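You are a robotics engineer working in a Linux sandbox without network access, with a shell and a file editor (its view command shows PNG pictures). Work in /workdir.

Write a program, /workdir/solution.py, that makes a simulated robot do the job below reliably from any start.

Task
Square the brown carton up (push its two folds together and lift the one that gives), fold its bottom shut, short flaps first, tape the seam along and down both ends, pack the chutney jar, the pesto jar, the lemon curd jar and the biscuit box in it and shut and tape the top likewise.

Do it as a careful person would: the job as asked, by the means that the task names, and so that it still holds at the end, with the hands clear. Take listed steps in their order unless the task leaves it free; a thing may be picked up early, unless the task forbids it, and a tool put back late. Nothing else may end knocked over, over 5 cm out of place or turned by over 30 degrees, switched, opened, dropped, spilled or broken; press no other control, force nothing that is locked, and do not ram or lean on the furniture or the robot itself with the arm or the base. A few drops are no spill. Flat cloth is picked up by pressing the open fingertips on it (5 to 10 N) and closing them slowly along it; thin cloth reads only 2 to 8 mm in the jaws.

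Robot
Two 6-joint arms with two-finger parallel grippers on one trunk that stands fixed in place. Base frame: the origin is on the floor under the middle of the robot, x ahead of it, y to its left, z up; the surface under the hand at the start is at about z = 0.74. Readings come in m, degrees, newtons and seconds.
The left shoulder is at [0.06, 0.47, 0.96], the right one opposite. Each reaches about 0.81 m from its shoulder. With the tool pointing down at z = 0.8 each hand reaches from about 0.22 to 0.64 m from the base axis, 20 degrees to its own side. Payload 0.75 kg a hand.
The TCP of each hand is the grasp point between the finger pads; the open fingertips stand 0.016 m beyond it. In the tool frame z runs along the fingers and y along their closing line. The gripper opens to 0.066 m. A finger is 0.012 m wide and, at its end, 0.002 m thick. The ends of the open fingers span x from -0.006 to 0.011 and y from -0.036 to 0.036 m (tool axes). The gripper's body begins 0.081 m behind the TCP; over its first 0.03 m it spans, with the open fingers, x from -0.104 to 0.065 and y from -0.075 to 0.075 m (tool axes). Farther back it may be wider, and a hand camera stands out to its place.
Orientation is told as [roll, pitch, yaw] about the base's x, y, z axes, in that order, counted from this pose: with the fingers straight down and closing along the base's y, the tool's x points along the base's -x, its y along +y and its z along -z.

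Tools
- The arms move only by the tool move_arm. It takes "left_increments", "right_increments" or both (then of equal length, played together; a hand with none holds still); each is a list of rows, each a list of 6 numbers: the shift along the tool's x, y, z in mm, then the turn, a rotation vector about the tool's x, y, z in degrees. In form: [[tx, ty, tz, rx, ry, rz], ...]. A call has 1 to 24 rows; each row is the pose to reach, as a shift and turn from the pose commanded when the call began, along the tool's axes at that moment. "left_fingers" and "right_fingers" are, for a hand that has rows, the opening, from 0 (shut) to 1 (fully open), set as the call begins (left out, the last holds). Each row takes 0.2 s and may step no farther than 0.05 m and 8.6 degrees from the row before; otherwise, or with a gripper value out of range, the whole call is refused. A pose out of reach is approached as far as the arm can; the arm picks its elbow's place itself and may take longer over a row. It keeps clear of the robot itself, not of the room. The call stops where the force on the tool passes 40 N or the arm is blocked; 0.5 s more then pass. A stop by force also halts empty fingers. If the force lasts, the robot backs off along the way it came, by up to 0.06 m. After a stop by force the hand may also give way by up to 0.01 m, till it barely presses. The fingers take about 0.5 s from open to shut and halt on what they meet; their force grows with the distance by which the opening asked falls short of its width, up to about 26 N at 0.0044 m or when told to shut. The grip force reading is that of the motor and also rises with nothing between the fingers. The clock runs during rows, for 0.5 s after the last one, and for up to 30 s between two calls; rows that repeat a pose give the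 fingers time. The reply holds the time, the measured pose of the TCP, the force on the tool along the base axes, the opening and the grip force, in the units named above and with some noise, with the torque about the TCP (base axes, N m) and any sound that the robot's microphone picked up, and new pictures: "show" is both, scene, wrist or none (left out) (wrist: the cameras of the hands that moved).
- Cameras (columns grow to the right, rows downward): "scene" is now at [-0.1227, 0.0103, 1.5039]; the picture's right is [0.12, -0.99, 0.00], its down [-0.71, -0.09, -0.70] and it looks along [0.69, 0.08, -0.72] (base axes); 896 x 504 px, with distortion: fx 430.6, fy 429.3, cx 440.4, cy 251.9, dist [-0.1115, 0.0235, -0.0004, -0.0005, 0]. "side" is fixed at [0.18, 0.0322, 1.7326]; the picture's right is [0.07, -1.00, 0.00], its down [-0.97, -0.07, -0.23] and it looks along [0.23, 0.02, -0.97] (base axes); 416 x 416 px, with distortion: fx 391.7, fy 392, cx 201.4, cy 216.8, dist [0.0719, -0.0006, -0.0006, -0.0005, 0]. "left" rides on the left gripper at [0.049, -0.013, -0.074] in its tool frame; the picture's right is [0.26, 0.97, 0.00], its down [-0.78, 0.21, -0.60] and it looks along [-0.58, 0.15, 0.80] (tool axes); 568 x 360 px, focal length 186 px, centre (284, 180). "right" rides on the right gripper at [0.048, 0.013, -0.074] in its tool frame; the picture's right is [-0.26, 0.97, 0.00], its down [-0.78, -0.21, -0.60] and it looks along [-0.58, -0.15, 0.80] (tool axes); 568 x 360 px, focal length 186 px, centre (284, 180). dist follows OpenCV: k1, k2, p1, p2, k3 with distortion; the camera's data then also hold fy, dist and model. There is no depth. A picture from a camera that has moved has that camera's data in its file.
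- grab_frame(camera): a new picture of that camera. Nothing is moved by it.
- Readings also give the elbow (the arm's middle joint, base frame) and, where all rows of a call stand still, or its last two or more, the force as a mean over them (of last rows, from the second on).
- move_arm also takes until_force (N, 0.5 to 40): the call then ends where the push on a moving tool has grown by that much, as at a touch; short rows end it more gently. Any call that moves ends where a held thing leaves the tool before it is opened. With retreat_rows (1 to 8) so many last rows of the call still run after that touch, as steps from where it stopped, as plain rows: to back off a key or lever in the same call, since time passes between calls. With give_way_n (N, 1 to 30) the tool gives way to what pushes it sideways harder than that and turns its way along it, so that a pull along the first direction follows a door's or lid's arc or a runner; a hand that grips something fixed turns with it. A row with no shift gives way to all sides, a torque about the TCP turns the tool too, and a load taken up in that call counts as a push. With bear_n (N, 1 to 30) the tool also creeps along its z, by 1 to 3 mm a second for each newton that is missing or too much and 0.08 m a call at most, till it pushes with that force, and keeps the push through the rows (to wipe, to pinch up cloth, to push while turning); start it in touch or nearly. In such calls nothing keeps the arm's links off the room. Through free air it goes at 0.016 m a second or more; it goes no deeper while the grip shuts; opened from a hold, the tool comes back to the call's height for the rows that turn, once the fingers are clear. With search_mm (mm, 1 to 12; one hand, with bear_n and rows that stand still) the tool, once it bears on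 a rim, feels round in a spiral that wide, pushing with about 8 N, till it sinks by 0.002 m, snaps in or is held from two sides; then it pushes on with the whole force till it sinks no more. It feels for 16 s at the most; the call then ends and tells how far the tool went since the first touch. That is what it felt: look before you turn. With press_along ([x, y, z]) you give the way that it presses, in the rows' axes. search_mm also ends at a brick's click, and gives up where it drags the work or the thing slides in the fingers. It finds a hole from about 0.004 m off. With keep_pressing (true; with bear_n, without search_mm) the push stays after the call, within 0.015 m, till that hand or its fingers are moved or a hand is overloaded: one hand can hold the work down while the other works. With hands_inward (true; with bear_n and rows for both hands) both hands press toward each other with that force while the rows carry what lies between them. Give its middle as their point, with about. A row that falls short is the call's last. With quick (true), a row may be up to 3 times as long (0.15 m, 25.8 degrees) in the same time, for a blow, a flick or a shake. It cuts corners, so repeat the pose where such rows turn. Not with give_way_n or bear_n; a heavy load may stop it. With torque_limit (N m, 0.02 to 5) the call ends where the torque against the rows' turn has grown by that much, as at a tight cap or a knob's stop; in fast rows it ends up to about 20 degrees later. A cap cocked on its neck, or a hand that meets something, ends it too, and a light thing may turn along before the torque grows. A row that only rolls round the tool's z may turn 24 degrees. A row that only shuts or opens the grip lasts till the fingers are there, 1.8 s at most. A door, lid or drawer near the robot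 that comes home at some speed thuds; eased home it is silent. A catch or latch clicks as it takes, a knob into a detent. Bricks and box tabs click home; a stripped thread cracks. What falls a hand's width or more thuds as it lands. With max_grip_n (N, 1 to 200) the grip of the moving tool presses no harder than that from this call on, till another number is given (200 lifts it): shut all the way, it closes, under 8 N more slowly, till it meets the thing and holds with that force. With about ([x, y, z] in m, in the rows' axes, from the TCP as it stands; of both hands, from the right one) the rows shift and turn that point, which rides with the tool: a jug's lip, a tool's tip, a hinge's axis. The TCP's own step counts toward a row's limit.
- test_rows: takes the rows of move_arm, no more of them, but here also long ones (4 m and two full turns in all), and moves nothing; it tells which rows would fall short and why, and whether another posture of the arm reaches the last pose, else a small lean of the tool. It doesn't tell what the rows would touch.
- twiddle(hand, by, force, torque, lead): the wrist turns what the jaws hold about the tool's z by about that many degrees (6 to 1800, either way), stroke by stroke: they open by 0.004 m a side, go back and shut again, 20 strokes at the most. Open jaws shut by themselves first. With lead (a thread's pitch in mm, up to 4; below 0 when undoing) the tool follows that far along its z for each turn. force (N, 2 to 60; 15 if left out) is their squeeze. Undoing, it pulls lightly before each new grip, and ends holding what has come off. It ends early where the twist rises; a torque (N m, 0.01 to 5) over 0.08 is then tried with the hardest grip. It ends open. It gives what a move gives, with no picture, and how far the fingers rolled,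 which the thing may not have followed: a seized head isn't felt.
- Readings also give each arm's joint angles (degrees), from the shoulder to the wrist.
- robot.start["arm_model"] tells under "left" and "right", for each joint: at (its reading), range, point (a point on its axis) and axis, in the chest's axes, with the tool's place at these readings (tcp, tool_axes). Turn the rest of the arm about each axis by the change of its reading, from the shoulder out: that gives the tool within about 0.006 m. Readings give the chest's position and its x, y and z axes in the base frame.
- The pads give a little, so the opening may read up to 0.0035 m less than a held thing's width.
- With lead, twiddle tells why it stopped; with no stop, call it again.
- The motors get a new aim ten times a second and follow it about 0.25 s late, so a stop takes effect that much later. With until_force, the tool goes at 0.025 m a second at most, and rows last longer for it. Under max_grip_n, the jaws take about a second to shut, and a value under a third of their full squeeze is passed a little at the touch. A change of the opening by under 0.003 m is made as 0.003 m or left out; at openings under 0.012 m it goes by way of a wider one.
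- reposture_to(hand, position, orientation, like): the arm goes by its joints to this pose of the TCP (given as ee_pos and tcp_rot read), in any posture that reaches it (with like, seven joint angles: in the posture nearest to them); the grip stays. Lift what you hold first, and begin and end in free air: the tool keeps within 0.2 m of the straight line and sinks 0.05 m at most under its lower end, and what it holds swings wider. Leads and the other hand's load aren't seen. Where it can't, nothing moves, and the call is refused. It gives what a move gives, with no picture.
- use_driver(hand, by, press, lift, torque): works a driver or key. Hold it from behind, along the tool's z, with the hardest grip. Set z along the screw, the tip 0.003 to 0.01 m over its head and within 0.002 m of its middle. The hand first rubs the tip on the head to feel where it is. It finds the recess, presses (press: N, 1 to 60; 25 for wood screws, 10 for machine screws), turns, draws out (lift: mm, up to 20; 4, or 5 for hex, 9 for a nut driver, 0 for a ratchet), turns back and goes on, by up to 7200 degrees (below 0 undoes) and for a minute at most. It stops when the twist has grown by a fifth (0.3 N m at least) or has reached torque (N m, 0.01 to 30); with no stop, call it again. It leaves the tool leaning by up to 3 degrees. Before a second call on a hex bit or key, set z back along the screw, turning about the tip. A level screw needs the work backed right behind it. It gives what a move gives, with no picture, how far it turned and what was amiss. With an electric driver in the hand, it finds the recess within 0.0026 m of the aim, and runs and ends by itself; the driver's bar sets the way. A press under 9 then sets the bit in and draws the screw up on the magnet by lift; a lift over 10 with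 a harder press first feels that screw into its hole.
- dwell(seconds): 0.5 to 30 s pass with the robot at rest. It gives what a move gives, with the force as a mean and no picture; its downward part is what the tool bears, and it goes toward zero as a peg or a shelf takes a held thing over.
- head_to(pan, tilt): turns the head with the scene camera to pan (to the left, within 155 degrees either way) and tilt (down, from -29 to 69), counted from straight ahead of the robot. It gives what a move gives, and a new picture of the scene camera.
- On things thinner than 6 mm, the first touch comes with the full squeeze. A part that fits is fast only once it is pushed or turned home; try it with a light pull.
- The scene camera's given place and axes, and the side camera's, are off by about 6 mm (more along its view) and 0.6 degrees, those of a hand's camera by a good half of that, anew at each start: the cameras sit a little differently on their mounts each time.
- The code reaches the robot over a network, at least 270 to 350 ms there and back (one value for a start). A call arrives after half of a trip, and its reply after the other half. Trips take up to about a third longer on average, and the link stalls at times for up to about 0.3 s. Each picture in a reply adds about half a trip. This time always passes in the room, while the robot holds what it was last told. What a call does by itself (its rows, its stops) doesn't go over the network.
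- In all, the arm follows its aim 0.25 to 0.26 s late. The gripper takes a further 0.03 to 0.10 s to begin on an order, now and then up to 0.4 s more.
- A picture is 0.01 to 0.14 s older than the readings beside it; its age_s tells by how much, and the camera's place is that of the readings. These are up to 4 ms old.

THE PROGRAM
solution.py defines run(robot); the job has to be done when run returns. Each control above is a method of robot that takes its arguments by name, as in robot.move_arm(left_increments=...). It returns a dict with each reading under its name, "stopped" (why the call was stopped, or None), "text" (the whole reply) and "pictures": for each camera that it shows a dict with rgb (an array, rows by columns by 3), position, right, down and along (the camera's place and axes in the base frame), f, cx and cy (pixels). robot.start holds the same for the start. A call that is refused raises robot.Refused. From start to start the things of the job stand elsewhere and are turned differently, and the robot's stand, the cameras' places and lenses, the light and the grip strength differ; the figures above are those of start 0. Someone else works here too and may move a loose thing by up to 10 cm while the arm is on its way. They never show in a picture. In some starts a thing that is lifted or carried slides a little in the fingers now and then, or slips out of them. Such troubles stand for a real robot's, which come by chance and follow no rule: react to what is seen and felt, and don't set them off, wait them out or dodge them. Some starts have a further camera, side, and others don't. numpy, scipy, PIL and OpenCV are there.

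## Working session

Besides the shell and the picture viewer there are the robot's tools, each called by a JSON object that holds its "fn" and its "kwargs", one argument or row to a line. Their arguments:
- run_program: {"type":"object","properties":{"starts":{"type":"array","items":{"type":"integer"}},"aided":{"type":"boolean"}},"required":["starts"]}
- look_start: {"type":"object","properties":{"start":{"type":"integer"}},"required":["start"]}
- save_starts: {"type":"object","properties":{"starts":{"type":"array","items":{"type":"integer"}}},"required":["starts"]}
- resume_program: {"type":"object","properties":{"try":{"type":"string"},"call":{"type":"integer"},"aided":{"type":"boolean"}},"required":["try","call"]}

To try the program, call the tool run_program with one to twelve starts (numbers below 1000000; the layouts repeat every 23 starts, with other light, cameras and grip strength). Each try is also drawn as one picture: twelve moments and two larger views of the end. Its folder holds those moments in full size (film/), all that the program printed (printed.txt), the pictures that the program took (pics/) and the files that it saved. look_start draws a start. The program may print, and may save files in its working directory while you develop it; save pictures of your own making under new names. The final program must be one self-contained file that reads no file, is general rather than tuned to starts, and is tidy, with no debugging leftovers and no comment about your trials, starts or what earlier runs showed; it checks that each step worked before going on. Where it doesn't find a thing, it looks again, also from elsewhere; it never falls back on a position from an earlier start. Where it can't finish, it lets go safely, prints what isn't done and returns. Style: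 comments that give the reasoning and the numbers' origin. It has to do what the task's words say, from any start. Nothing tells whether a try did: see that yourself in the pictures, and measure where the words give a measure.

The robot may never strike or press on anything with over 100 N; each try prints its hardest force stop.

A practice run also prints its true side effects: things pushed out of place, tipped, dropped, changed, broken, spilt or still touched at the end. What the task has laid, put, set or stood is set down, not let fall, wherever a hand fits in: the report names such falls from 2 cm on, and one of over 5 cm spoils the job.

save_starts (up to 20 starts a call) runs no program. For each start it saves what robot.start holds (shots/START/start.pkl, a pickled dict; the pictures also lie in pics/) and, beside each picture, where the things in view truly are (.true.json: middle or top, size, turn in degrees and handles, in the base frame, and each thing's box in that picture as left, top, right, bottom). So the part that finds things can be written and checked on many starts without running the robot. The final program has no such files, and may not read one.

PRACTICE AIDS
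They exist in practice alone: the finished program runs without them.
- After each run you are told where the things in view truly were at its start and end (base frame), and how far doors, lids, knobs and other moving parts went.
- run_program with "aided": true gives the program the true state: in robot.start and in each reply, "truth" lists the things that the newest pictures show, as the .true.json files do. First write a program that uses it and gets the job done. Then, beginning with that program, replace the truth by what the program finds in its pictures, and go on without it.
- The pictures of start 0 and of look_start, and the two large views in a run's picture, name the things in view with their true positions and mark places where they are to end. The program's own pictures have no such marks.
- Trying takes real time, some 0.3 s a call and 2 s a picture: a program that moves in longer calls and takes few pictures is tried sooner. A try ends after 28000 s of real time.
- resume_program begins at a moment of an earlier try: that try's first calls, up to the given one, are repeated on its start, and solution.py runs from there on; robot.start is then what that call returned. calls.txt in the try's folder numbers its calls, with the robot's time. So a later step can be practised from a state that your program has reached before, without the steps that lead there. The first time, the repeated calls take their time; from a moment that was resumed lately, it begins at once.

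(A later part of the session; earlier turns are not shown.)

```bash
cd /workdir && cat src/b_vision2.py dev/hooks.py; cat L TR; cat dev/view.py dev/pic.py
```

```text
# ----------------------------------------------------------------------------
# The other things.  Each is sought in a plan: the picture as it would fall on the level of the thing's top.
# ----------------------------------------------------------------------------
TRAY_FLOOR = TABLE + 0.004
JAR = vec(0.052, 0.069)  # width between the jaws, height
BISCUITS = vec(0.045, 0.06)


class Plan:
    """A square of `half` metres around `centre` at 1 mm a pixel; rows run along x, columns along y."""

    def __init__(self, view, centre, half):
        self.half = round(half * 1000)
        self.centre = centre
        cells = np.indices((2 * self.half + 1,) * 2).reshape(2, -1).T
        pixels = view.project(self.point(cells)).reshape(2 * self.half + 1, -1, 2)
        self.log = np.log(np.nan_to_num(view.sample(view.rgb, pixels)) + 6)
        self.red, self.green, self.blue = np.moveaxis(self.log, 2, 0)

    def point(self, cells):
        return self.centre + (np.asarray(cells) - self.half) / 1000 @ np.eye(3)[:2]

    def blobs(self, mask, least):
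        """Middle, long direction, length and width of each patch of at least `least` square millimetres."""
        labels, count = ndimage.label(cv2.morphologyEx(mask.astype(np.uint8), cv2.MORPH_OPEN, np.ones((3, 3))))
        for label in 1 + np.flatnonzero(np.bincount(labels.ravel(), minlength=count + 1)[1:] >= least):
            points = self.point(np.argwhere(labels == label))
            way = np.linalg.eigh(np.cov(points.T))[1][:, 2]
            across = np.cross(Z, way)
            ends = np.percentile(points @ np.column_stack([way, across]), (0.5, 99.5), axis=0)
            yield way * ends[:, 0].mean() + across * ends[:, 1].mean() + Z * self.centre[2], way, *(ends[1] - ends[0])


def best_cell(score):
    return np.array(np.unravel_index(score.argmax(), score.shape))


def find_jars(view, around, half):
    """The middles of the lids: even discs of 24 mm radius, golden or glaring, with an edge all round."""
    plan = Plan(view, flat(around) + Z * (TRAY_FLOOR + JAR[1]), half)
    smooth = cv2.GaussianBlur(plan.log, (0, 0), 1)

    def step(way, inner, outer):
        ends = [cv2.warpAffine(smooth, np.column_stack([np.eye(2), way[:2] * radius]), smooth.shape[:2])
                for radius in (inner, outer)]
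        change = np.linalg.norm(ends[1] - ends[0], axis=2)
        return change / (change + 0.2)

    ways = [heading(angle) for angle in range(0, 360, 15)]
    edges = np.sort([step(way, 22, 26) for way in ways], axis=0)
    rough = np.mean([step(way, 14, 18) for way in ways[::2]], axis=0)
    tint, orange = plan.red - plan.blue, plan.red - plan.green
    gold = (tint > 0.2) & (orange > -0.12) & (orange < 0.33 * tint) | (plan.green > np.log(225))
    score = (edges.mean(0) + edges[:8].mean(0) - rough) / 2 * cv2.blur(gold.astype(np.float32), (31, 31)) ** 2
    found = []
    while score.max() > 0.36:
        cell = best_cell(score)
        found.append(plan.point(cell))
        cv2.circle(score, cell[::-1].tolist(), 45, 0, -1)
    return found


def find_biscuits(view, around, half):
    """Middle and long direction of the biscuit box's top: pale, with a dark frame of 39 by 72 mm round its name.

    Glare and blur take most of the frame's contrast, so only its shape counts.
    """
    plan = Plan(view, flat(around) + Z * (TRAY_FLOOR + BISCUITS[1]), half)
    pale = (plan.red - plan.blue < 0.28) & (plan.green - plan.red < 0.1) & (plan.blue > np.log(100))
    layers = np.dstack([cv2.GaussianBlur(plan.blue, (0, 0), 1), pale]).astype(np.float32)
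    rows, columns = abs(np.mgrid[-39:40, -20:21])
    frame = np.exp(-(np.maximum(rows - 36, columns - 19.3) / 3) ** 2)
    pattern = -np.float32(frame + 0.25 * np.exp(-(rows / 9) ** 2 - (columns / 13) ** 2))

    def match(yaw):
        turning = cv2.getRotationMatrix2D((plan.half,) * 2, -yaw, 1)
        light, white = cv2.split(cv2.warpAffine(layers, turning, layers.shape[:2]))
        steps = []
        for axis, size, edge in ((0, (30, 3), 36), (1, (3, 62), 19)):
            line = cv2.blur(light, size)
            steps += [np.roll(line, sign * (edge - 7), axis) - np.roll(line, sign * edge, axis) for sign in (1, -1)]
        shape = np.pad(cv2.matchTemplate(light, pattern, cv2.TM_CCOEFF_NORMED), ((39, 39), (20, 20)))
        score = shape * np.clip(np.min(steps, 0) / 0.04, 0, 1) * cv2.blur(white, (29, 61)) ** 2
        cell = best_cell(score)
        return score.max(), yaw, (cv2.invertAffineTransform(turning) @ (*cell[::-1], 1))[::-1]

    rough = max(map(match, range(-90, 90, 6)), key=lambda entry: entry[0])[1]
    score, yaw, cell = max(map(match, range(rough - 4, rough + 5)), key=lambda entry: entry[0])
    return [(plan.point(cell), heading(yaw))] if score > 0.73 else []


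def find_tray(view):
    """Points round the rim of the green tray."""
    plan = Plan(view, vec(0.5, 0.15, TABLE + 0.01), 0.36)
    green = (plan.green - plan.red > 0.15) & (plan.green - plan.blue > 0.05)
    green = ndimage.binary_opening(green, iterations=2)
    labels = ndimage.label(ndimage.maximum_filter(green, 61))[0] * green  # what stands on it cuts it in pieces
    cells = np.argwhere(labels == 1 + np.bincount(labels.ravel(), minlength=2)[1:].argmax())
    return rim(plan.point(cv2.boxPoints(cv2.minAreaRect(cells.astype(np.float32))))) if len(cells) > 3000 else None


def rim(corners):
    return np.vstack([np.linspace(a, b, 20) for a, b in zip(corners, np.roll(corners, 1, 0))])


def find_gun(view, around, half):
    """The front end of the tape gun's red handle (21 by 131 mm) and the way from there to its nose.

    The roll's red hub tells which end is the front.  From afar the handle's flank shows too, so it is
    sought at half its height; from close above, at its top.
    """
    plan = Plan(view, flat(around) + Z * (TABLE + (0.04 if view.arm else 0.029)), half)
    blobs = list(plan.blobs((plan.red - plan.green > 0.33) & (plan.green - plan.blue < 0.5 * (plan.red - plan.green)), 600))
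    for (middle, way, length, width), (hub, *_) in itertools.permutations(blobs, 2):
        if 0.11 < length < 0.175 and width < 0.07 and 0.08 < abs((hub - middle) @ way) < 0.17:
            way = way * np.sign((hub - middle) @ way)
            return middle + way * (length / 2 if view.arm else 0.066), way
    return None


def find_table_edge(view):
    """How far ahead the table begins: coming toward the robot, the first darkening right across it."""
    plan = Plan(view, vec(0.25, -0.1, TABLE), 0.3)
    pale = np.where(plan.red - plan.blue < 0.25, plan.blue, np.nan)
    drop = np.nanmedian(pale[238:388] - plan.blue[230:380], axis=1)
    return plan.point((234 + np.flatnonzero(drop > 0.2).max(initial=0), 0))[0]

# ======================= development hooks =======================
import builtins,pickle,os,glob,sys,traceback,time as _time
np.set_printoptions(precision=4, suppress=True, linewidth=200)
_log=open('log.txt','a') if os.path.exists('.link') else None
def log(*a):
    builtins.print(*a,file=_log,flush=True) if _log else builtins.print(*a)
A=vec
def ii(v,k=1): return '('+' '.join('%.0f'%(x*k) for x in v)+')'
def true_carton(T,top=False):
    g=lambda n:T.get('brown carton '+n)
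    c=T['brown carton']; new=c.get('at',0)
    fresh=lambda n:g(n) is not None and g(n).get('at',0)>=new-3
    w=[n for n in('left wall','back wall','right wall') if fresh(n)] or ['left wall']
    up=unit(A(*g(w[0])['axis'])); corner=g(w[0])['now']; corner=180-corner if w[0]=='back wall' else corner
    for n,sg in(('back bottom',1),('front top',1),('back top',-1),('front bottom',-1)):
        if fresh(n+' flap'): a=A(*g(n+' flap')['axis'])*sg; break
    else: a=heading(c['yaw'])
    a=unit(a-(a@up)*up); ax=np.column_stack([a,np.cross(up,a),up])
    ang=lambda e:[(g(n+' '+e+' flap') or {}).get('now',0) for n in('right','left','back','front')]
    C=Carton(np.zeros(3),ax,corner,ang('bottom'),ang('top')); C.centre=A(*c['centre'])-C.wall(LEFT)[0]
    if top or (top is None and up[2]<-.5):
        C=Carton(C.centre,ax*(-1,1,-1),180-corner,C.lower[[1,0,2,3]],C.upper[[1,0,2,3]])
    return C
def cstr(C): return '%s yaw %.0f tilt %.0f c%.0f u%s'%(ii(C.centre,1000),bearing(C.along),np.degrees(np.arccos(min(1,abs(C.up[2])))),C.corner,ii(C.upper))+(' l'+ii(C.lower) if np.abs(C.lower).max()>4 and np.abs(C.lower-90).max()>4 else '')
_Body=Body
class Body(_Body):
    def __init__(s,robot):
        _Body.__init__(s,robot); s.n=0; s.T={}; s.time=0; s.note(robot.start)
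    def note(s,r):
        for t in r.get('truth') or []: s.T[t['name']]=dict(t,at=s.n)
        s.time=r.get('time_s',s.time)
        if r.get('stopped'): log('STOPPED',s.n,r['stopped'][:110],where())
        ex=[l for l in r['text'].split('\n') if l and not l.startswith(('left_','right_','chest','head pan','time_s','taken','left joints allow','right joints allow','stops so far','stopped in'))]
        if ex: log('  [%d]'%s.n,' | '.join(ex)[:200])
    def call(s,name,**k):
        r=_Body.call(s,name,**k); s.n+=1; s.note(r)
        if name=='move_arm': _trace.write('%d %s %s\n'%(s.n,where(),' '.join('%s%s lag%s F%s g%.1f q5 %.0f'%(a.name[0],ii(a.pose[0]+a.pose[1]@a.nose,1000),ii(a.lag,1000),ii(a.force),a.gap*1000,a.joints[4]) for a in s.arms if a.name+'_increments' in k))); _trace.flush()
        if name=='move_arm' and s.T and where().split(':')[0] in WATCH:
            w=where(); s.call('grab_frame',camera='scene'); o='      T '+cstr(true_carton(s.T,None)).replace('tilt 0 ','').split(' l(')[0] if 'brown carton' in s.T else ''
            if s.right.nose[0]>.05: o+=gun_truth(s)
            _trace.write(o+'\n')
        return r
WATCH=()
def gun_truth(b):
    t=b.T.get('red tape gun'); R=b.right
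    if not t or t['at']<b.n-1 or not t.get('handles'): return ' gun?'
    c=A(*t['centre']); h=A(*t['handles'][0]); Gm=R.pose[1]@GUN_AXES
    d0=Gm@unit(A(.093,.018,0)); d=unit(c-h); ax=np.cross(d0,d); Gt=turn(ax,np.degrees(np.arcsin(np.linalg.norm(ax))))@Gm
    r=c+Gt@A(.141,-.0505,0); C=true_carton(b.T,None); F=squared(C).axes; top=C.centre+Z*(HEIGHT/2+BOARD/2)
    r0=R.pose[0]+R.pose[1]@ROLLER; rg=R.goal[0]+R.goal[1]@ROLLER; phi=lambda G:np.degrees(np.arctan2(-G[2,0],-G[:,0]@F[:,0]))
    if not hasattr(b,'shift'): b.shift=b.job.carton.centre-C.centre
    r0=r0-b.shift; rg=rg-b.shift; dt=R.pose[1].T@d
    return ' | roller%s read%s goal%s phi %.0f %.0f %.0f tool%s seat %.1f %.1f'%(ii((r-top)@F,1000),ii((r0-top)@F,1000),ii((rg-top)@F,1000),phi(Gt),phi(Gm),phi(R.goal[1]@GUN_AXES),ii((r-r0)@R.pose[1]@GUN_AXES,1000),np.degrees(np.arctan2(dt[2],dt[0])),np.degrees(np.arcsin(dt[1])))
_trace=open('trace.txt' if _log else os.devnull,'a')
def where():
    f=sys._getframe(2)
    while f and f.f_code.co_name in('call','send','move','place','settle','grip','travel','feel','note','locate','look','fit','reposture','peek','roll','bend','push_short_flaps','push_flap'): f=f.f_back
    return '%s:%d'%(f.f_code.co_name,f.f_lineno) if f else ''
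_Eyes=Eyes
class Eyes(_Eyes):
    def look(s,camera='scene'):
        v=_Eyes.look(s,camera); v.n=s.body.n; return v
    def fit(s,carton,doubt,views,*a,**k):
        before=pickle.dumps((carton.__dict__,doubt,[(v.n,v.camera,v.joints) for v in views],s.errors,a,k))
        r=_Eyes.fit(s,carton,doubt,views,*a,**k); s.shares=r[1]; s.fits=getattr(s,'fits',0)+1
        with open('fits.pkl' if _log else os.devnull,'ab') as f: pickle.dump((s.body.n,before,s.body.T),f)
        return r
_Job=Job
class Job(_Job):
    def __init__(s,robot):
        _Job.__init__(s,robot); s.hist={}; s.body.job=s
    def locate(s,*a,**k):
        s.eyes.fits=0
        try: C=_Job.locate(s,*a,**k)
        except Failed: s.compare(None); raise
        s.body.__dict__.pop('shift',0); s.compare(C); return C
    def compare(s,C):
        b=s.body; o='#%d %s sh%s%s'%(b.n,where(),ii(s.eyes.shares,100),' x%d'%s.eyes.fits if s.eyes.fits>1 else '')
        if 'brown carton' in b.T:
            t=true_carton(b.T,None); o+=' T '+cstr(t)
            if C: o+=' | d%s r%s c%.0f u%s'%(ii(C.centre-t.centre,1000),ii(rotvec(C.axes@t.axes.T)),C.corner-t.corner,ii(C.upper-t.upper))
        elif C: o+=' E '+cstr(C)
        log(o)
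    def peek(s,tag=''):
        """the truth alone"""
        b=s.body
        if b.T: b.call('grab_frame',camera='scene')
        if 'brown carton' in b.T: log('#%d %s %s T %s'%(b.n,where(),tag,cstr(true_carton(b.T,None))))
    def mark(s,tag):
        b=s.body; own={k:(v.__dict__ if isinstance(v,_Carton) else [t.__dict__ for t in v] if k=='packed' else v) for k,v in s.__dict__.items() if k not in('body','eyes','hist')}
        s.hist[tag]=pickle.dumps(dict(n=b.n,T=b.T,own=own,errors=s.eyes.errors,left=b.left.__dict__,right=b.right.__dict__))
        if _log: pickle.dump(s.hist,open('hist.pkl','wb'))
        log('== %s call %d t %.0f'%(tag,b.n,b.time))
    def restore(s,run,tag):
        b=s.body; s.hist=pickle.load(open(glob.glob('/workdir/runs/%s/hist.pkl'%run)[0],'rb')); st=pickle.loads(s.hist[tag])
        b.n=st['n']; b.T=st['T']; s.eyes.errors=st['errors']; s.__dict__.update(st['own'])
        if s.carton: s.carton=Carton(*[s.carton[k] for k in('centre','axes','corner','upper','lower')])
        s.packed=[Thing(t['top'],t['way']) for t in s.packed]
        for a in b.arms: a.__dict__.update(st[a.name])
_Carton=Carton
def dev(robot,steps,resume=None):
    """resume=(run, name of the step to begin with)"""
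    job=Job(robot); names=[s.__name__ for s in steps]; names=[n+"'"*names[:i].count(n) for i,n in enumerate(names)]
    if resume: job.restore(*resume)
    try:
        for name,step in list(zip(names,steps))[names.index(resume[1]) if resume else 0:]:
            job.mark(name); step(job)
        job.mark('end'); job.peek('end')
    except Exception as e:
        log('FAILED',job.body.n,repr(e),*['%s:%d'%(f.name,f.lineno) for f in traceback.extract_tb(e.__traceback__)[1:]]); job.peek('failed')
    job.body.call('head_to',pan=150,tilt=-25)
    return job

_take_gun=take_gun
def take_gun(job):
    global GUN_AXES,ROLLER
    GUN_AXES,ROLLER=seated(SEAT); _take_gun(job); b=job.body
    if b.T:
        b.call('grab_frame',camera='right'); b.call('grab_frame',camera='scene'); log('#%d gun'%(b.n-1),gun_truth(b)[-40:],'gap %.1f'%(b.right.gap*1000))
GUN_AXES,ROLLER=seated(SEAT)
_find_seat=find_seat
def find_seat(job,carton):
    b=job.body; g=''
    try: r=_find_seat(job,carton)
    except Failed: log('#%d seat?'%b.n,gun_truth(b) if b.T else ''); raise
    log('#%d seat %.1f dz %.0f'%(b.n,r,(SEAT-r)*3.5),gun_truth(b)[-40:] if b.T else '')
    global GUN_AXES,ROLLER
    GUN_AXES,ROLLER=seated(r); return r
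def taped(view,start,along,across,length,f=taped):
    c=view.strip(start,along,across,length); c=c.reshape(-1,20,141,3)[:,6:14].mean(1); a=abs(np.arange(141)-70)
    log('  tape #%d'%view.n,ii(np.linalg.norm(c[:,(a>=8)&(a<=18)].mean(1)-c[:,(a>=30)&(a<=42)].mean(1),axis=1),100)); return f(view,start,along,across,length)
#!/bin/bash
# L [run-prefix] [grep pattern]
r=${1:-$(ls /workdir/runs | sort | tail -1 | cut -c1-3)}
for d in /workdir/runs/$r*/; do echo "---- $(basename $d)"; grep -E -- "${2:-.}" $d/log.txt | tail -${N:-200} | cut -c1-${W:-190}; done; date +%H:%M
#!/bin/bash
# TR run from to : trace lines joined with their truth
awk -v a=$2 -v b=$3 '/^[0-9]/{on=($1>=a&&$1<=b); if(on) printf "\n%s",$0; next} on{sub(/^ +/," "); printf "%s",$0} END{print ""}' /workdir/runs/$1/trace.txt | sed -E "s/ q5 [-0-9]+//g; s/ g(0\.[0-9]|6[56]\.[0-9])//g; ${SED:-}" | cut -c1-${W:-230}
"""exec'd: getview(run, file) with that run's calibration"""
exec(open('/workdir/dev/dry.py').read())
import json
_v=open('/workdir/dev/vis.py').read(); exec(_v[_v.index('def loadpic'):_v.index('def true_carton')]); exec(_v[_v.index('def draw'):_v.index('def campose')])
MOUNT={'left':(A(.049,-.013,-.074),np.column_stack([(.26,.97,0),(-.78,.21,-.6),(-.58,.15,.8)])),'right':(A(.048,.013,-.074),np.column_stack([(-.26,.97,0),(-.78,-.21,-.6),(-.58,-.15,.8)]))}
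def state(run,tag=None):
    h=pickle.load(open('/workdir/runs/%s/hist.pkl'%run,'rb')); return pickle.loads(h[tag or list(h)[-1]])
def picfile(run,n):
    d='/workdir/runs/'+run
    ns=[int(l.split()[0]) for l in open(d+'/calls.txt') if re.match(r'\s*\d+',l) and ('grab_frame' in l or 'head_to' in l)]
    fs=[f for f in sorted(glob.glob(d+'/pics/*.png'),key=lambda f:int(os.path.basename(f).split('_')[0])) if not os.path.basename(f).startswith('000')]
    return min(zip(ns[::-1],fs[::-1]),key=lambda p:abs(p[0]-n-.4))[1]
def getview(run,f,st=None):
    st=st or state(run)
    if isinstance(f,int): f=picfile(run,f)
    elif '/' not in f: f='/workdir/runs/%s/pics/%s.png'%(run,f)
    cam=f[:-4].split('_')[-1]; pic=loadpic(f); arm=None
    if cam!='scene':
        arm=Arm(cam); m,M=MOUNT[cam]; R=Rotation.from_matrix(np.column_stack([pic['right'],pic['down'],pic['along']])@np.linalg.inv(M)).as_matrix()
        arm.told=A(*pic['position'])-R@m,R; q=arm.postures(arm.told); arm.told_joints=q[0] if q else arm.postures(arm.within_reach(arm.told))[0]
        arm.offsets=st['errors'][cam][6:]; arm.pose=arm.corrected(arm.told,arm.told_joints,arm.offsets)
    v=View(pic,cam,arm); v.pose=v.corrected(st['errors'][cam]); return v
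"""pic.py RUN:call[:cam] ... -> v/m.png ; env CROP, SC, COLS. Picture of that call (log numbering)."""
import sys,glob,os,re,json
from PIL import Image,ImageDraw
crop=tuple(map(int,os.environ.get('CROP','280,130,620,400').split(','))); sc=float(os.environ.get('SC',1.5)); cols=int(os.environ.get('COLS',3))
ims=[]
for a in sys.argv[1:]:
    run,ns=a.split(':'); d='/workdir/runs/'+run
    calls=[l for l in open(d+'/calls.txt') if re.match(r'\s*\d+',l)]
    ns_=[int(l.split()[0]) for l in calls if 'grab_frame' in l or 'head_to' in l]
    fs=[f for f in sorted(glob.glob(d+'/pics/*.png'),key=lambda f:int(os.path.basename(f).split('_')[0])) if not os.path.basename(f).startswith('000')]
    pics=list(zip(ns_[::-1],fs[::-1]))
    for n in map(int,ns.split(',')):
        t,f=min(pics,key=lambda p:abs(p[0]-n-.4))
        im=Image.open(f).convert('RGB'); k=sc
        if 'scene' in f: im=im.crop(crop)
        else: k=sc*(crop[2]-crop[0])/im.width
        im=im.resize((int(im.width*k),int(im.height*k)),Image.LANCZOS); ImageDraw.Draw(im).text((3,3),'%s #%d %s'%(run,n,os.path.basename(f)[:-4]),fill=(0,0,255)); ims.append(im)
w=max(i.width for i in ims);h=max(i.height for i in ims)
W=Image.new('RGB',(w*min(cols,len(ims)),h*((len(ims)+cols-1)//cols)))
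for k,i in enumerate(ims): W.paste(i,(k%cols*w,k//cols*h))
W.save('/workdir/v/m.png'); print(W.size)
```

```bash
cd /workdir && ./L 103 'tape #|seat|STOPPED|\*\*' | cut -c1-170 | grep -v 'pop_open' | head -120
```

```text
---- 103_start10
** 245 While shutting and taping the bottom: the short flaps jam. seal:1786 fold_flaps:1594 fold_short_flaps:1484 push_short_flaps:1466
#336 gun  47 43 43 tool(3 -2 -19) seat 53.1 -10.2 gap 21.8
#343 seat 56.7 dz -27  92 92 92 tool(-0 3 -29) seat 54.8 -11.1
  tape #387 (57 44 34 25 22 23 28 33 42 52)
  tape #387 (80 83)
  tape #389 (1 22)
** 390 While shutting and taping the bottom: the tape does not cover the seam and both ends. seal:1786 check_tape:1778
STOPPED 429 stopped in row 6 (left hand): the force on the tool passed its limit at 40 N (the readings are from after the  hold_seam:1575
** 429 While shutting and taping the bottom: stopped in row 6 (left hand): the force on the tool passed its limit at 40 N (the readings are from after the stop); the comm
** 441 While shutting and taping the bottom: the left arm cannot reach [ 0.27  -0.261  1.017]. seal:1786 fold_flaps:1595 fold_left_flap:1534 travel:330 posture:161
** 444 NOT DONE shutting and taping the bottom
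---- 103_start24
** 225 While shutting and taping the bottom: a long flap does not lie flat. seal:1786 fold_flaps:1595 fold_left_flap:1541 check_shut:1517
#306 gun i 45 42 41 tool(8 6 -12) seat 52.3 -11.2 gap 21.6
#312 seat 55.6 dz -23 i 96 95 95 tool(0 4 -24) seat 53.2 -10.3
  tape #354 (64 57 57 48 40 34 32 36 43 50)
  tape #354 (100 101)
  tape #356 (5 22)
** 357 While shutting and taping the bottom: the tape does not cover the seam and both ends. seal:1786 check_tape:1778
#419 gun i 45 41 41 tool(2 3 -14) seat 52.7 -10.8 gap 21.6
#425 seat 56.1 dz -25  94 93 94 tool(-4 4 -26) seat 53.4 -10.6
STOPPED 428 stopped in row 1 (right hand): the force on the tool passed its limit at 40 N (the readings are from after the lay_tape:1722
** 428 While shutting and taping the bottom: stopped in row 1 (right hand): the force on the tool passed its limit at 40 N (the readings are from after the stop); the com
#496 gun i 45 42 41 tool(7 5 -11) seat 52.1 -11.1 gap 21.6
#502 seat 55.3 dz -22 i 93 92 93 tool(1 6 -22) seat 52.8 -10.9
  tape #545 (64 59 56 52 47 42 38 40 46 52)
  tape #545 (99 97)
  tape #547 (3 22)
** 548 While shutting and taping the bottom: the tape does not cover the seam and both ends. seal:1786 check_tape:1778
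** 551 NOT DONE shutting and taping the bottom
---- 103_start25
** 367 While squaring the carton up: the carton does not pop open. square_up:1351 open_tube:1221
** 581 While squaring the carton up: the carton does not pop open. square_up:1351 open_tube:1221
** 796 While squaring the carton up: the carton does not pop open. square_up:1351 open_tube:1221
** 1036 While squaring the carton up: the carton does not pop open. square_up:1351 open_tube:1221
** 1041 NOT DONE squaring the carton up
---- 103_start27
** 357 While squaring the carton up: the carton does not pop open. square_up:1351 open_tube:1221
** 767 While squaring the carton up: the carton does not pop open. square_up:1351 open_tube:1221
#984 gun i 44 44 43 tool(0 -4 -1) seat 48.9 -10.8 gap 21.7
#991 seat 47.9 dz 4 hi 93 93 93 tool(-0 5 2) seat 49.5 -11.1
  tape #1035 (41 24 15 17 20 23 16 14 24 37)
  tape #1035 (94 91)
  tape #1037 (30 28)
#1279 gun i 43 44 43 tool(0 -5 -3) seat 49.0 -10.4 gap 21.7
#1286 seat 48.7 dz 1 02 101 101 tool(-1 2 -1) seat 50.1 -10.7
  tape #1326 (26 14 13 19 21 19 13 16 26 35)
  tape #1326 (72 69)
  tape #1328 (28 24)
** 1329 ALL DONE
---- 103_start29
#270 gun i 52 51 50 tool(3 -3 -2) seat 50.3 -10.4 gap 21.8
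#277 seat 51.6 dz -9 i 92 91 90 tool(6 7 -13) seat 51.1 -10.8
** 286 While shutting and taping the bottom: the tape does not take. seal:1786 lay_tape:1730
#355 gun i 52 50 50 tool(5 -1 -6) seat 50.9 -10.9 gap 21.8
#362 seat?  | roller(-232 -76 55) read(-224 -65 52) goal(-219 -66 49) phi 90 90 90 tool(2 8 -11) seat 50.6 -10.9
** 362 While shutting and taping the bottom: the tape gun does not sit in the hand as it should. seal:1786 lay_tape:1714 find_seat:2261 find_seat:1700
STOPPED 363 stopped in row 7 (right hand): the force on the tool passed its limit at 40 N (the readings are from after the let_go:2075
STOPPED 364 stopped in row 5 (right hand): the force on the tool passed its limit at 40 N (the readings are from after the let_go:2075
STOPPED 365 stopped in row 4 (right hand): the force on the tool passed its limit at 40 N (the readings are from after the let_go:2075
STOPPED 366 stopped in row 10 (right hand): the force on the tool passed its limit at 40 N (the readings are from after th let_go:2075
STOPPED 382 stopped in row 4 (right hand): the force on the tool passed its limit at 40 N (the readings are from after the fold_left_flap:1539
** 382 While shutting and taping the bottom: stopped in row 4 (right hand): the force on the tool passed its limit at 40 N (the readings are from after the stop); the com
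** 397 While shutting and taping the bottom: the right arm cannot reach [ 0.66  -0.169  1.293]. seal:1786 fold_flaps:1595 fold_left_flap:1539 move:280 aim:182
** 397 NOT DONE shutting and taping the bottom
---- 103_start3
#273 gun i 48 46 45 tool(2 -1 -9) seat 51.4 -10.7 gap 21.6
#280 seat 51.9 dz -10  99 98 98 tool(-4 3 -14) seat 51.5 -10.3
  tape #322 (48 38 27 17 14 14 13 20 30 44)
  tape #322 (73 72)
  tape #324 (3 18)
** 325 While shutting and taping the bottom: the tape does not cover the seam and both ends. seal:1786 check_tape:1778
#385 gun i 47 45 45 tool(7 -1 -3) seat 50.2 -10.9 gap 21.6
#392 seat 51.3 dz -8  99 98 98 tool(-1 7 -11) seat 50.8 -10.4
  tape #434 (51 39 29 18 14 15 13 18 29 43)
  tape #434 (75 79)
  tape #436 (28 26)
#680 gun i 45 44 44 tool(4 -1 -4) seat 50.2 -10.7 gap 21.6
#687 seat 50.1 dz -4 02 102 102 tool(-2 4 -9) seat 50.6 -10.5
  tape #730 (46 31 21 14 12 13 18 29 38 47)
  tape #730 (73 71)
  tape #732 (1 13)
** 733 While shutting and taping the top: the tape does not cover the seam and both ends. seal:1786 check_tape:1778
#793 gun i 44 44 43 tool(2 -2 -3) seat 49.8 -10.4 gap 21.6
#800 seat 50.4 dz -5 01 101 101 tool(-3 4 -8) seat 50.6 -10.7
  tape #843 (46 31 22 14 12 13 17 28 38 47)
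  tape #843 (76 70)
  tape #845 (24 20)
** 846 ALL DONE
---- 103_start31
#304 gun hi 52 53 52 tool(5 -0 6) seat 48.2 -11.2 gap 21.8
#311 seat 47.9 dz 4 hi 98 97 97 tool(3 4 -0) seat 48.0 -10.3
STOPPED 346 stopped in row 5 (right hand): the held thing left the tool; the commanded pose is now the measured one return_gun:1664
** 346 While shutting and taping the bottom: stopped in row 5 (right hand): the held thing left the tool; the commanded pose is now the measured one. seal:1786 return_gun
** 411 While shutting and taping the bottom: the right hand does not get hold of the tape gun. seal:1786 take_gun:2254 take_gun:1659
** 477 While shutting and taping the bottom: the right hand does not get hold of the tape gun. seal:1786 take_gun:2254 take_gun:1659
** 543 While shutting and taping the bottom: the right hand does not get hold of the tape gun. seal:1786 take_gun:2254 take_gun:1659
** 548 NOT DONE shutting and taping the bottom
---- 103_start5
#287 gun  43 42 42 tool(-0 -0 -0) seat 49.4 -10.9 gap 21.8
#293 seat 49.9 dz -3 i 95 94 94 tool(-3 2 -4) seat 50.2 -10.0
  tape #335 (76 75 77 74 74 75 73 74 74 73)
  tape #335 (65 56)
  tape #337 (2 2)
** 338 While shutting and taping the bottom: the tape does not cover the seam and both ends. seal:1786 check_tape:1778
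#398 gun i 43 42 42 tool(2 -1 -4) seat 50.3 -10.4 gap 21.8
#404 seat 51.3 dz -8 i 93 92 92 tool(-4 6 -7) seat 50.6 -10.2
STOPPED 408 stopped in row 1 (right hand): the force on the tool passed its limit at 40 N (the readings are from after the lay_tape:1722
** 408 While shutting and taping the bottom: stopped in row 1 (right hand): the force on the tool passed its limit at 40 N (the readings are from after the stop); the com
#476 gun i 43 42 42 tool(3 -4 -3) seat 50.2 -10.2 gap 21.8
#482 seat 50.4 dz -5 hi 94 93 93 tool(-3 5 -4) seat 50.3 -9.9
  tape #524 (75 75 78 74 76 76 75 76 74 75)
  tape #524 (71 66)
  tape #526 (3 1)
** 527 While shutting and taping the bottom: the tape does not cover the seam and both ends. seal:1786 check_tape:1778
** 574 While shutting and taping the bottom: a long flap does not lie flat. seal:1786 fold_flaps:1597 hold_seam:1584 check_shut:1517
** 578 NOT DONE shutting and taping the bottom
11:25
```

```bash
cd /workdir && SC=1.6 COLS=3 python3 dev/pic.py 103_start10:389 103_start24:356,547 103_start3:324,436,732 103_start5:337,526
```

```text
(1632, 1032)
```

View /workdir/v/m.png

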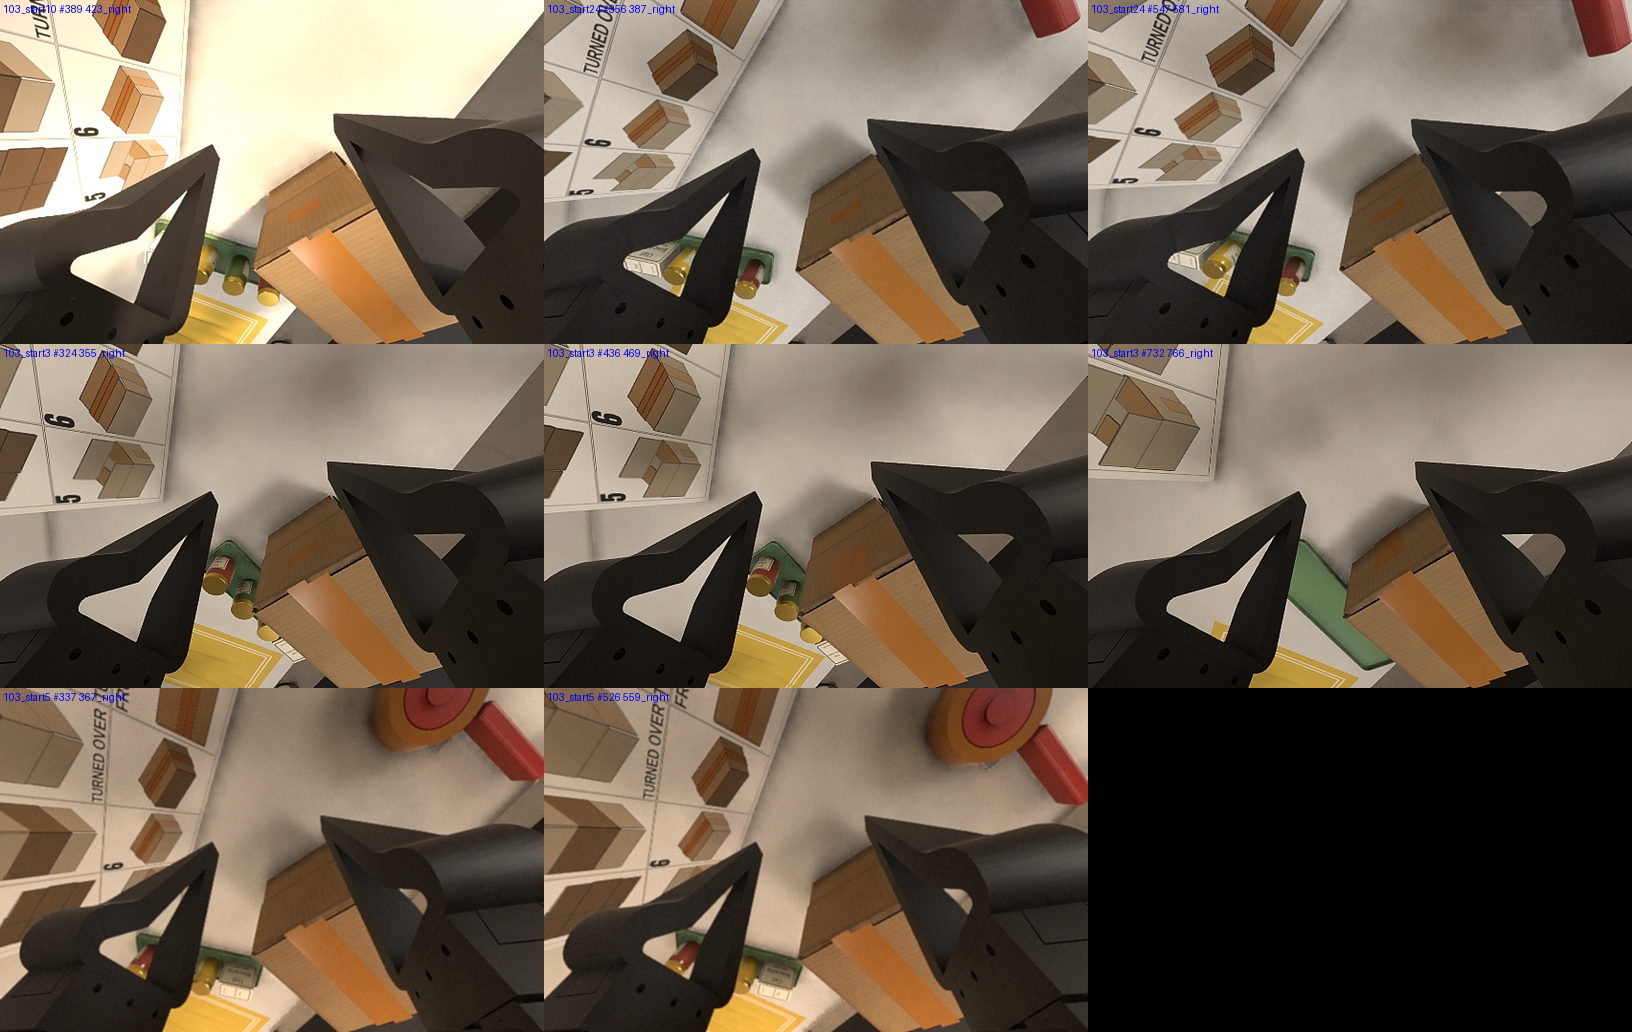

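```bash
cd /workdir && for r in "103_start10 340 352" "103_start24 309 320" "103_start5 290 300" "103_start3 277 288" "103_start3 389 400" "103_start27 988 999" "103_start29 274 286"; do set -- $r; echo "--- $r"; ./TR $1 $2 $3; awk -v a=$2 -v b=$3 '{ if (match($0,/\[[0-9]+\]/)) { n=substr($0,RSTART+1,RLENGTH-2)+0; if(n>=a&&n<=b) print } else if (match($0,/^#[0-9]+/)) { n=substr($0,2,RLENGTH-1)+0; if(n>=a&&n<=b) print } }' runs/$1/log.txt | cut -c1-190; done
```

```text
--- 103_start10 340 352

340 find_seat:1693 r(565 -244 958) lag(0 1 2) F(15 1 1) g21.8
341 find_seat:1694 r(602 -185 954) lag(3 -2 4) F(-14 -1 -10) g21.8
342 find_seat:1694 r(614 -188 958) lag(-4 3 0) F(-11 -1 -10) g21.8
344 lay_tape:1722 r(540 -196 862) lag(0 2 2) F(-8 -2 -6) g21.8
345 lay_tape:1722 r(540 -195 862) lag(-0 1 1) F(-17 -3 -9) g21.8
346 lay_tape:1722 r(516 -189 862) lag(-2 -1 5) F(12 4 -1) g21.8
347 lay_tape:1722 r(511 -192 867) lag(1 -0 1) F(-1 -0 -9) g21.8
348 lay_tape:1724 r(485 -183 870) lag(3 0 -0) F(6 -2 -7) g22.1
349 lay_tape:1725 r(490 -166 925) lag(8 -8 5) F(-1 -2 -8) g22.1
350 lay_tape:1726 r(475 -179 930) lag(-0 1 5) F(19 6 3) g21.8
351 lay_tape:1727 r(477 -177 927) lag(1 3 -7) F(11 3 10) g21.8
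352 lay_tape:1728 r(403 -141 926) lag(-1 4 -7) F(10 4 10) g21.8
#343 seat 56.7 dz -27  92 92 92 tool(-0 3 -29) seat 54.8 -11.1
  [348] heard: rip
  [351] heard: snap, rip
  [352] heard: rip, rip, rip
--- 103_start24 309 320

309 find_seat:1693 r(507 -245 960) lag(1 -0 4) F(-15 -0 -12) g21.6
310 find_seat:1694 r(540 -185 951) lag(2 -2 9) F(-15 -3 -11) g21.6
311 find_seat:1694 r(552 -187 957) lag(-4 3 3) F(-2 -1 -8) g21.6
313 lay_tape:1722 r(483 -196 867) lag(1 1 2) F(-3 -1 -3) g21.6
314 lay_tape:1722 r(485 -196 869) lag(-1 1 -0) F(-17 -4 -10) g21.6
315 lay_tape:1722 r(468 -188 868) lag(-1 -1 2) F(17 5 1) g21.6
316 lay_tape:1722 r(468 -189 866) lag(0 -1 3) F(20 5 1) g21.6
317 lay_tape:1724 r(444 -183 868) lag(1 1 2) F(8 -0 -6) g21.6
318 lay_tape:1725 r(428 -168 936) lag(11 -13 1) F(-13 -5 -12) g21.6
319 lay_tape:1726 r(432 -178 930) lag(-1 1 5) F(16 5 3) g21.6
320 lay_tape:1727 r(436 -178 927) lag(-1 4 -8) F(12 3 12) g21.6
#312 seat 55.6 dz -23 i 96 95 95 tool(0 4 -24) seat 53.2 -10.3
  [317] heard: rip
  [319] heard: snap, rip
--- 103_start5 290 300

290 find_seat:1693 r(530 -187 963) lag(-1 1 3) F(-12 -3 -11) g21.8
291 find_seat:1694 r(565 -123 960) lag(2 -3 4) F(-13 -4 -9) g21.8
292 find_seat:1694 r(574 -128 962) lag(-3 4 2) F(17 4 1) g21.8
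294 lay_tape:1722 r(495 -145 870) lag(-0 1 3) F(-1 -0 -3) g21.8
295 lay_tape:1722 r(496 -146 873) lag(-1 0 0) F(-12 -5 -7) g21.8
296 lay_tape:1722 r(478 -142 865) lag(-2 2 9) F(17 6 0) g21.8
297 lay_tape:1722 r(481 -138 876) lag(-1 -0 -3) F(4 2 -7) g21.8
298 lay_tape:1724 r(455 -127 874) lag(1 -3 -0) F(18 4 -2) g22.4
299 lay_tape:1725 r(437 -113 943) lag(14 -17 -2) F(-13 -6 -10) g21.8
300 lay_tape:1726 r(441 -123 936) lag(1 -1 4) F(15 8 2) g21.8
#293 seat 49.9 dz -3 i 95 94 94 tool(-3 2 -4) seat 50.2 -10.0
--- 103_start3 277 288

277 find_seat:1693 r(499 -200 968) lag(1 -1 3) F(-10 -2 -9) g21.6
278 find_seat:1694 r(541 -140 963) lag(2 -4 2) F(-12 -4 -10) g21.6
279 find_seat:1694 r(546 -146 964) lag(-2 4 1) F(-16 -4 -11) g21.6
281 lay_tape:1722 r(489 -151 870) lag(-0 0 1) F(1 0 -1) g21.6
282 lay_tape:1722 r(486 -148 870) lag(1 -1 2) F(-7 -2 -6) g21.6
283 lay_tape:1722 r(472 -140 869) lag(-0 -1 3) F(16 6 0) g21.6
284 lay_tape:1722 r(473 -143 867) lag(0 0 4) F(13 5 -3) g21.6
285 lay_tape:1724 r(451 -133 868) lag(1 2 3) F(16 4 -1) g21.8
286 lay_tape:1725 r(432 -116 939) lag(13 -15 1) F(-14 -6 -10) g21.8
287 lay_tape:1726 r(438 -127 932) lag(-1 1 4) F(15 8 3) g21.8
288 lay_tape:1727 r(439 -125 925) lag(0 2 -2) F(12 5 6) g21.8
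#280 seat 51.9 dz -10  99 98 98 tool(-4 3 -14) seat 51.5 -10.3
  [285] heard: rip
  [288] heard: snap, rip
--- 103_start3 389 400

389 find_seat:1693 r(500 -204 965) lag(1 -1 4) F(-12 -3 -10) g21.6
390 find_seat:1694 r(542 -146 958) lag(3 -2 5) F(-14 -4 -11) g21.6
391 find_seat:1694 r(549 -150 963) lag(-2 4 0) F(-8 -2 -8) g21.6
393 lay_tape:1722 r(490 -153 868) lag(1 1 2) F(2 1 -1) g21.6
394 lay_tape:1722 r(491 -155 870) lag(-0 1 -0) F(-12 -4 -8) g21.6
395 lay_tape:1722 r(475 -147 868) lag(-0 -0 2) F(16 6 0) g21.6
396 lay_tape:1722 r(474 -145 868) lag(-0 -1 2) F(16 5 -1) g21.6
397 lay_tape:1724 r(453 -133 869) lag(-0 -0 2) F(16 4 -2) g21.8
398 lay_tape:1725 r(433 -119 938) lag(14 -15 1) F(-14 -6 -11) g21.8
399 lay_tape:1726 r(442 -128 932) lag(-1 -1 3) F(15 8 2) g21.8
400 lay_tape:1727 r(441 -126 925) lag(0 0 -4) F(12 5 7) g21.8
#392 seat 51.3 dz -8  99 98 98 tool(-1 7 -11) seat 50.8 -10.4
  [398] heard: rip, rip
--- 103_start27 988 999

988 find_seat:1693 r(537 -191 959) lag(-1 2 5) F(-16 -3 -12) g21.7
989 find_seat:1694 r(576 -126 961) lag(2 -2 1) F(-3 -1 -2) g21.7
990 find_seat:1694 r(579 -130 958) lag(-2 2 4) F(-16 -4 -12) g21.7
992 lay_tape:1722 r(496 -150 868) lag(1 1 4) F(1 0 -1) g21.7
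993 lay_tape:1722 r(499 -150 872) lag(-0 1 -0) F(-13 -5 -8) g21.7
994 lay_tape:1722 r(484 -142 869) lag(-2 -2 3) F(18 7 0) g21.7
995 lay_tape:1722 r(482 -142 870) lag(1 -1 2) F(18 7 -0) g21.7
996 lay_tape:1724 r(463 -138 870) lag(-1 4 1) F(19 4 -2) g21.8
997 lay_tape:1725 r(441 -121 938) lag(13 -13 2) F(-15 -6 -11) g21.7
998 lay_tape:1726 r(447 -131 934) lag(-1 2 3) F(15 7 2) g21.7
999 lay_tape:1727 r(449 -129 929) lag(-0 3 -6) F(12 3 9) g21.7
#991 seat 47.9 dz 4 hi 93 93 93 tool(-0 5 2) seat 49.5 -11.1
  [996] heard: rip
  [997] heard: rip
--- 103_start29 274 286

274 find_seat:1693 r(579 -164 958) lag(-1 0 5) F(-15 -3 -11) g21.8
275 find_seat:1694 r(626 -100 959) lag(-1 -4 4) F(3 1 -1) g21.8
276 find_seat:1694 r(627 -105 944) lag(-6 2 20) F(33 8 3) g21.8
278 lay_tape:1722 r(552 -119 864) lag(-0 1 2) F(-16 -5 -9) g21.8
279 lay_tape:1722 r(554 -120 864) lag(-1 1 1) F(3 -0 -1) g21.8
280 lay_tape:1722 r(526 -117 868) lag(0 -0 -0) F(-16 -6 -9) g21.8
281 lay_tape:1722 r(525 -118 860) lag(-1 -0 8) F(16 5 -3) g21.8
282 lay_tape:1724 r(491 -116 866) lag(2 2 7) F(24 6 0) g21.8
283 lay_tape:1725 r(499 -81 931) lag(11 -15 2) F(7 2 -5) g21.8
284 lay_tape:1726 r(490 -106 927) lag(-3 3 8) F(9 4 -4) g21.8
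285 lay_tape:1727 r(492 -118 916) lag(-7 8 5) F(-5 -3 -6) g21.8
286 lay_tape:1728 r(451 -113 905) lag(-31 31 13) F(22 5 1) g26.6
#277 seat 51.6 dz -9 i 92 91 90 tool(6 7 -13) seat 51.1 -10.8
  [285] heard: rip
  [286] heard: rip
```

```bash
cd /workdir && ./L 103 '^== ' | awk '/^----/{printf "\n%s: ",$2; next} /^==/{printf "%s %s; ",$2,$4}'; echo; grep -n "gun\b\|roller" old/*.py 2>/dev/null | head -5; ls dev
```

```text
103_start10: get_ready 0; square_up 87; lift_tube 148; fold_flaps 183; fold_short_flaps 203; let_go 245; fold_flaps' 250; fold_short_flaps' 252; fold_left_flap 279; take_gun 322; lay_tape 337; check_tape 385; let_go' 390; fold_flaps'' 394; fold_left_flap' 395; let_go'' 429; fold_flaps''' 435; fold_left_flap'' 438; let_go''' 441; end 444; 
103_start24: get_ready 0; square_up 69; lift_tube 129; fold_flaps 164; fold_short_flaps 184; fold_left_flap 207; let_go 225; fold_flaps' 230; fold_short_flaps' 232; fold_left_flap' 250; take_gun 294; lay_tape 307; check_tape 352; let_go' 357; fold_flaps'' 361; fold_left_flap'' 362; take_gun' 407; lay_tape' 420; let_go'' 428; fold_flaps''' 440; fold_left_flap''' 441; take_gun'' 484; lay_tape'' 497; check_tape' 543; let_go''' 548; end 551; 
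103_start25: get_ready 0; square_up 88; let_go 367; square_up' 373; let_go' 581; square_up'' 587; let_go'' 796; square_up''' 802; let_go''' 1036; end 1041; 
103_start27: get_ready 0; square_up 104; let_go 357; square_up' 363; let_go' 767; square_up'' 772; lift_tube 833; fold_flaps 868; fold_short_flaps 888; fold_left_flap 929; take_gun 972; lay_tape 985; check_tape 1033; turn_over 1038; spread_flaps 1060; pack 1087; fold_flaps' 1192; fold_short_flaps' 1193; fold_left_flap' 1223; take_gun' 1267; lay_tape' 1280; check_tape' 1324; end 1329; 
103_start29: get_ready 0; square_up 69; lift_tube 129; fold_flaps 166; fold_short_flaps 186; fold_left_flap 215; take_gun 258; lay_tape 271; let_go 286; fold_flaps' 299; fold_left_flap' 300; take_gun' 343; lay_tape' 356; let_go' 362; let_go'' 363; let_go''' 364; let_go'''' 365; fold_flaps'' 367; fold_left_flap'' 368; let_go''''' 382; let_go'''''' 382; let_go''''''' 382; let_go'''''''' 382; fold_flaps''' 383; fold_left_flap''' 384; let_go''''''''' 397; let_go'''''''''' 397; let_go''''''''''' 397; let_go'''''''''''' 397; end 397; 
103_start3: get_ready 0; square_up 89; lift_tube 130; fold_flaps 164; fold_short_flaps 184; fold_left_flap 217; take_gun 261; lay_tape 274; check_tape 320; let_go 325; fold_flaps' 329; fold_left_flap' 330; take_gun' 373; lay_tape' 386; check_tape' 432; turn_over 437; spread_flaps 459; pack 486; fold_flaps'' 593; fold_short_flaps' 594; fold_left_flap'' 624; take_gun'' 668; lay_tape'' 681; check_tape'' 728; let_go' 733; fold_flaps''' 737; fold_left_flap''' 738; take_gun''' 781; lay_tape''' 794; check_tape''' 841; end 846; 
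103_start31: get_ready 0; square_up 108; lift_tube 168; fold_flaps 201; fold_short_flaps 221; fold_left_flap 250; take_gun 293; lay_tape 305; let_go 346; fold_flaps' 351; fold_left_flap' 352; take_gun' 395; let_go' 411; fold_flaps'' 417; fold_left_flap'' 418; take_gun'' 461; let_go'' 477; fold_flaps''' 483; fold_left_flap''' 484; take_gun''' 527; let_go''' 543; end 548; 
103_start5: get_ready 0; square_up 89; lift_tube 147; fold_flaps 181; fold_short_flaps 201; fold_left_flap 232; take_gun 275; lay_tape 288; check_tape 333; let_go 338; fold_flaps' 342; fold_left_flap' 343; take_gun' 386; lay_tape' 399; let_go' 408; fold_flaps'' 420; fold_left_flap'' 421; take_gun'' 464; lay_tape'' 477; check_tape' 522; let_go'' 527; fold_flaps''' 531; fold_left_flap''' 532; let_go''' 574; end 578; 
old/c_square.py:89:WORK_PLACE = vec(0.35, -0.07, TABLE), heading(155)  # both hands reach all four flaps, and the gun the seam
old/dry_ctx4.py:94:    h=open('/workdir/dev/hooks.py').read(); exec(h[h.index('def flat_frame'):].replace('def dump','def dump_'),g); exec(open('/workdir/dev/gun0.py').read(),g); g['gun']=g['gunat']=lambda *a,**k:0*Z
old/gun0.py:7:def gun(b,cam='side'):
old/gun0.py:8:    b.grab(cam); t=b.T.get('red tape gun'); R=b.right
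old/gun0.py:10:    log('   gun',t['centre'],t['yaw'],t['tilt'],t['foot_top_z'],'ang %.1f'%np.degrees(np.arctan2(d[2],d[0])),'c in tool',(R.pose[1].T@(t['centre']-R.pose[0])).round(3),'old' if t['at']<b.n else '',{k:v for k,v in t.items() if k not in('name','centre','yaw','tilt','foot_top_z','handles','at','size','box')})
an1.py
an10.py
an11.py
an12.py
an13.py
an14.py
an15.py
an16.py
an17.py
an18.py
an19.py
an2.py
an20.py
an21.py
an22.py
an23.py
an3.py
an4.py
an5.py
an6.py
an7.py
an8.py
an9.py
cal.py
cam.py
dry.py
e1.py
e10.py
e11.py
e12.py
e13.py
e14.py
e15.py
e2.py
e3.py
e4.py
e5.py
e6.py
e7.py
e8.py
e9.py
fit.py
gun0.py
hooks.py
lay.py
lib.py
mont.py
mv.py
p1.py
p1r.py
p2.py
p3.py
p4.py
pack.py
pic.py
plan.py
q1.py
q2.py
q3.py
q4.py
q5.py
q6.py
q7.py
q8.py
q9.py
r1.py
r2.py
r3.py
r4.py
r5.py
r6.py
r7.py
r8.py
s1.py
t.py
t1.py
t2.py
t3.py
t4.py
t5.py
t6.py
t7.py
t8.py
t9.py
view.py
vis.py
x.py
zone.py
```

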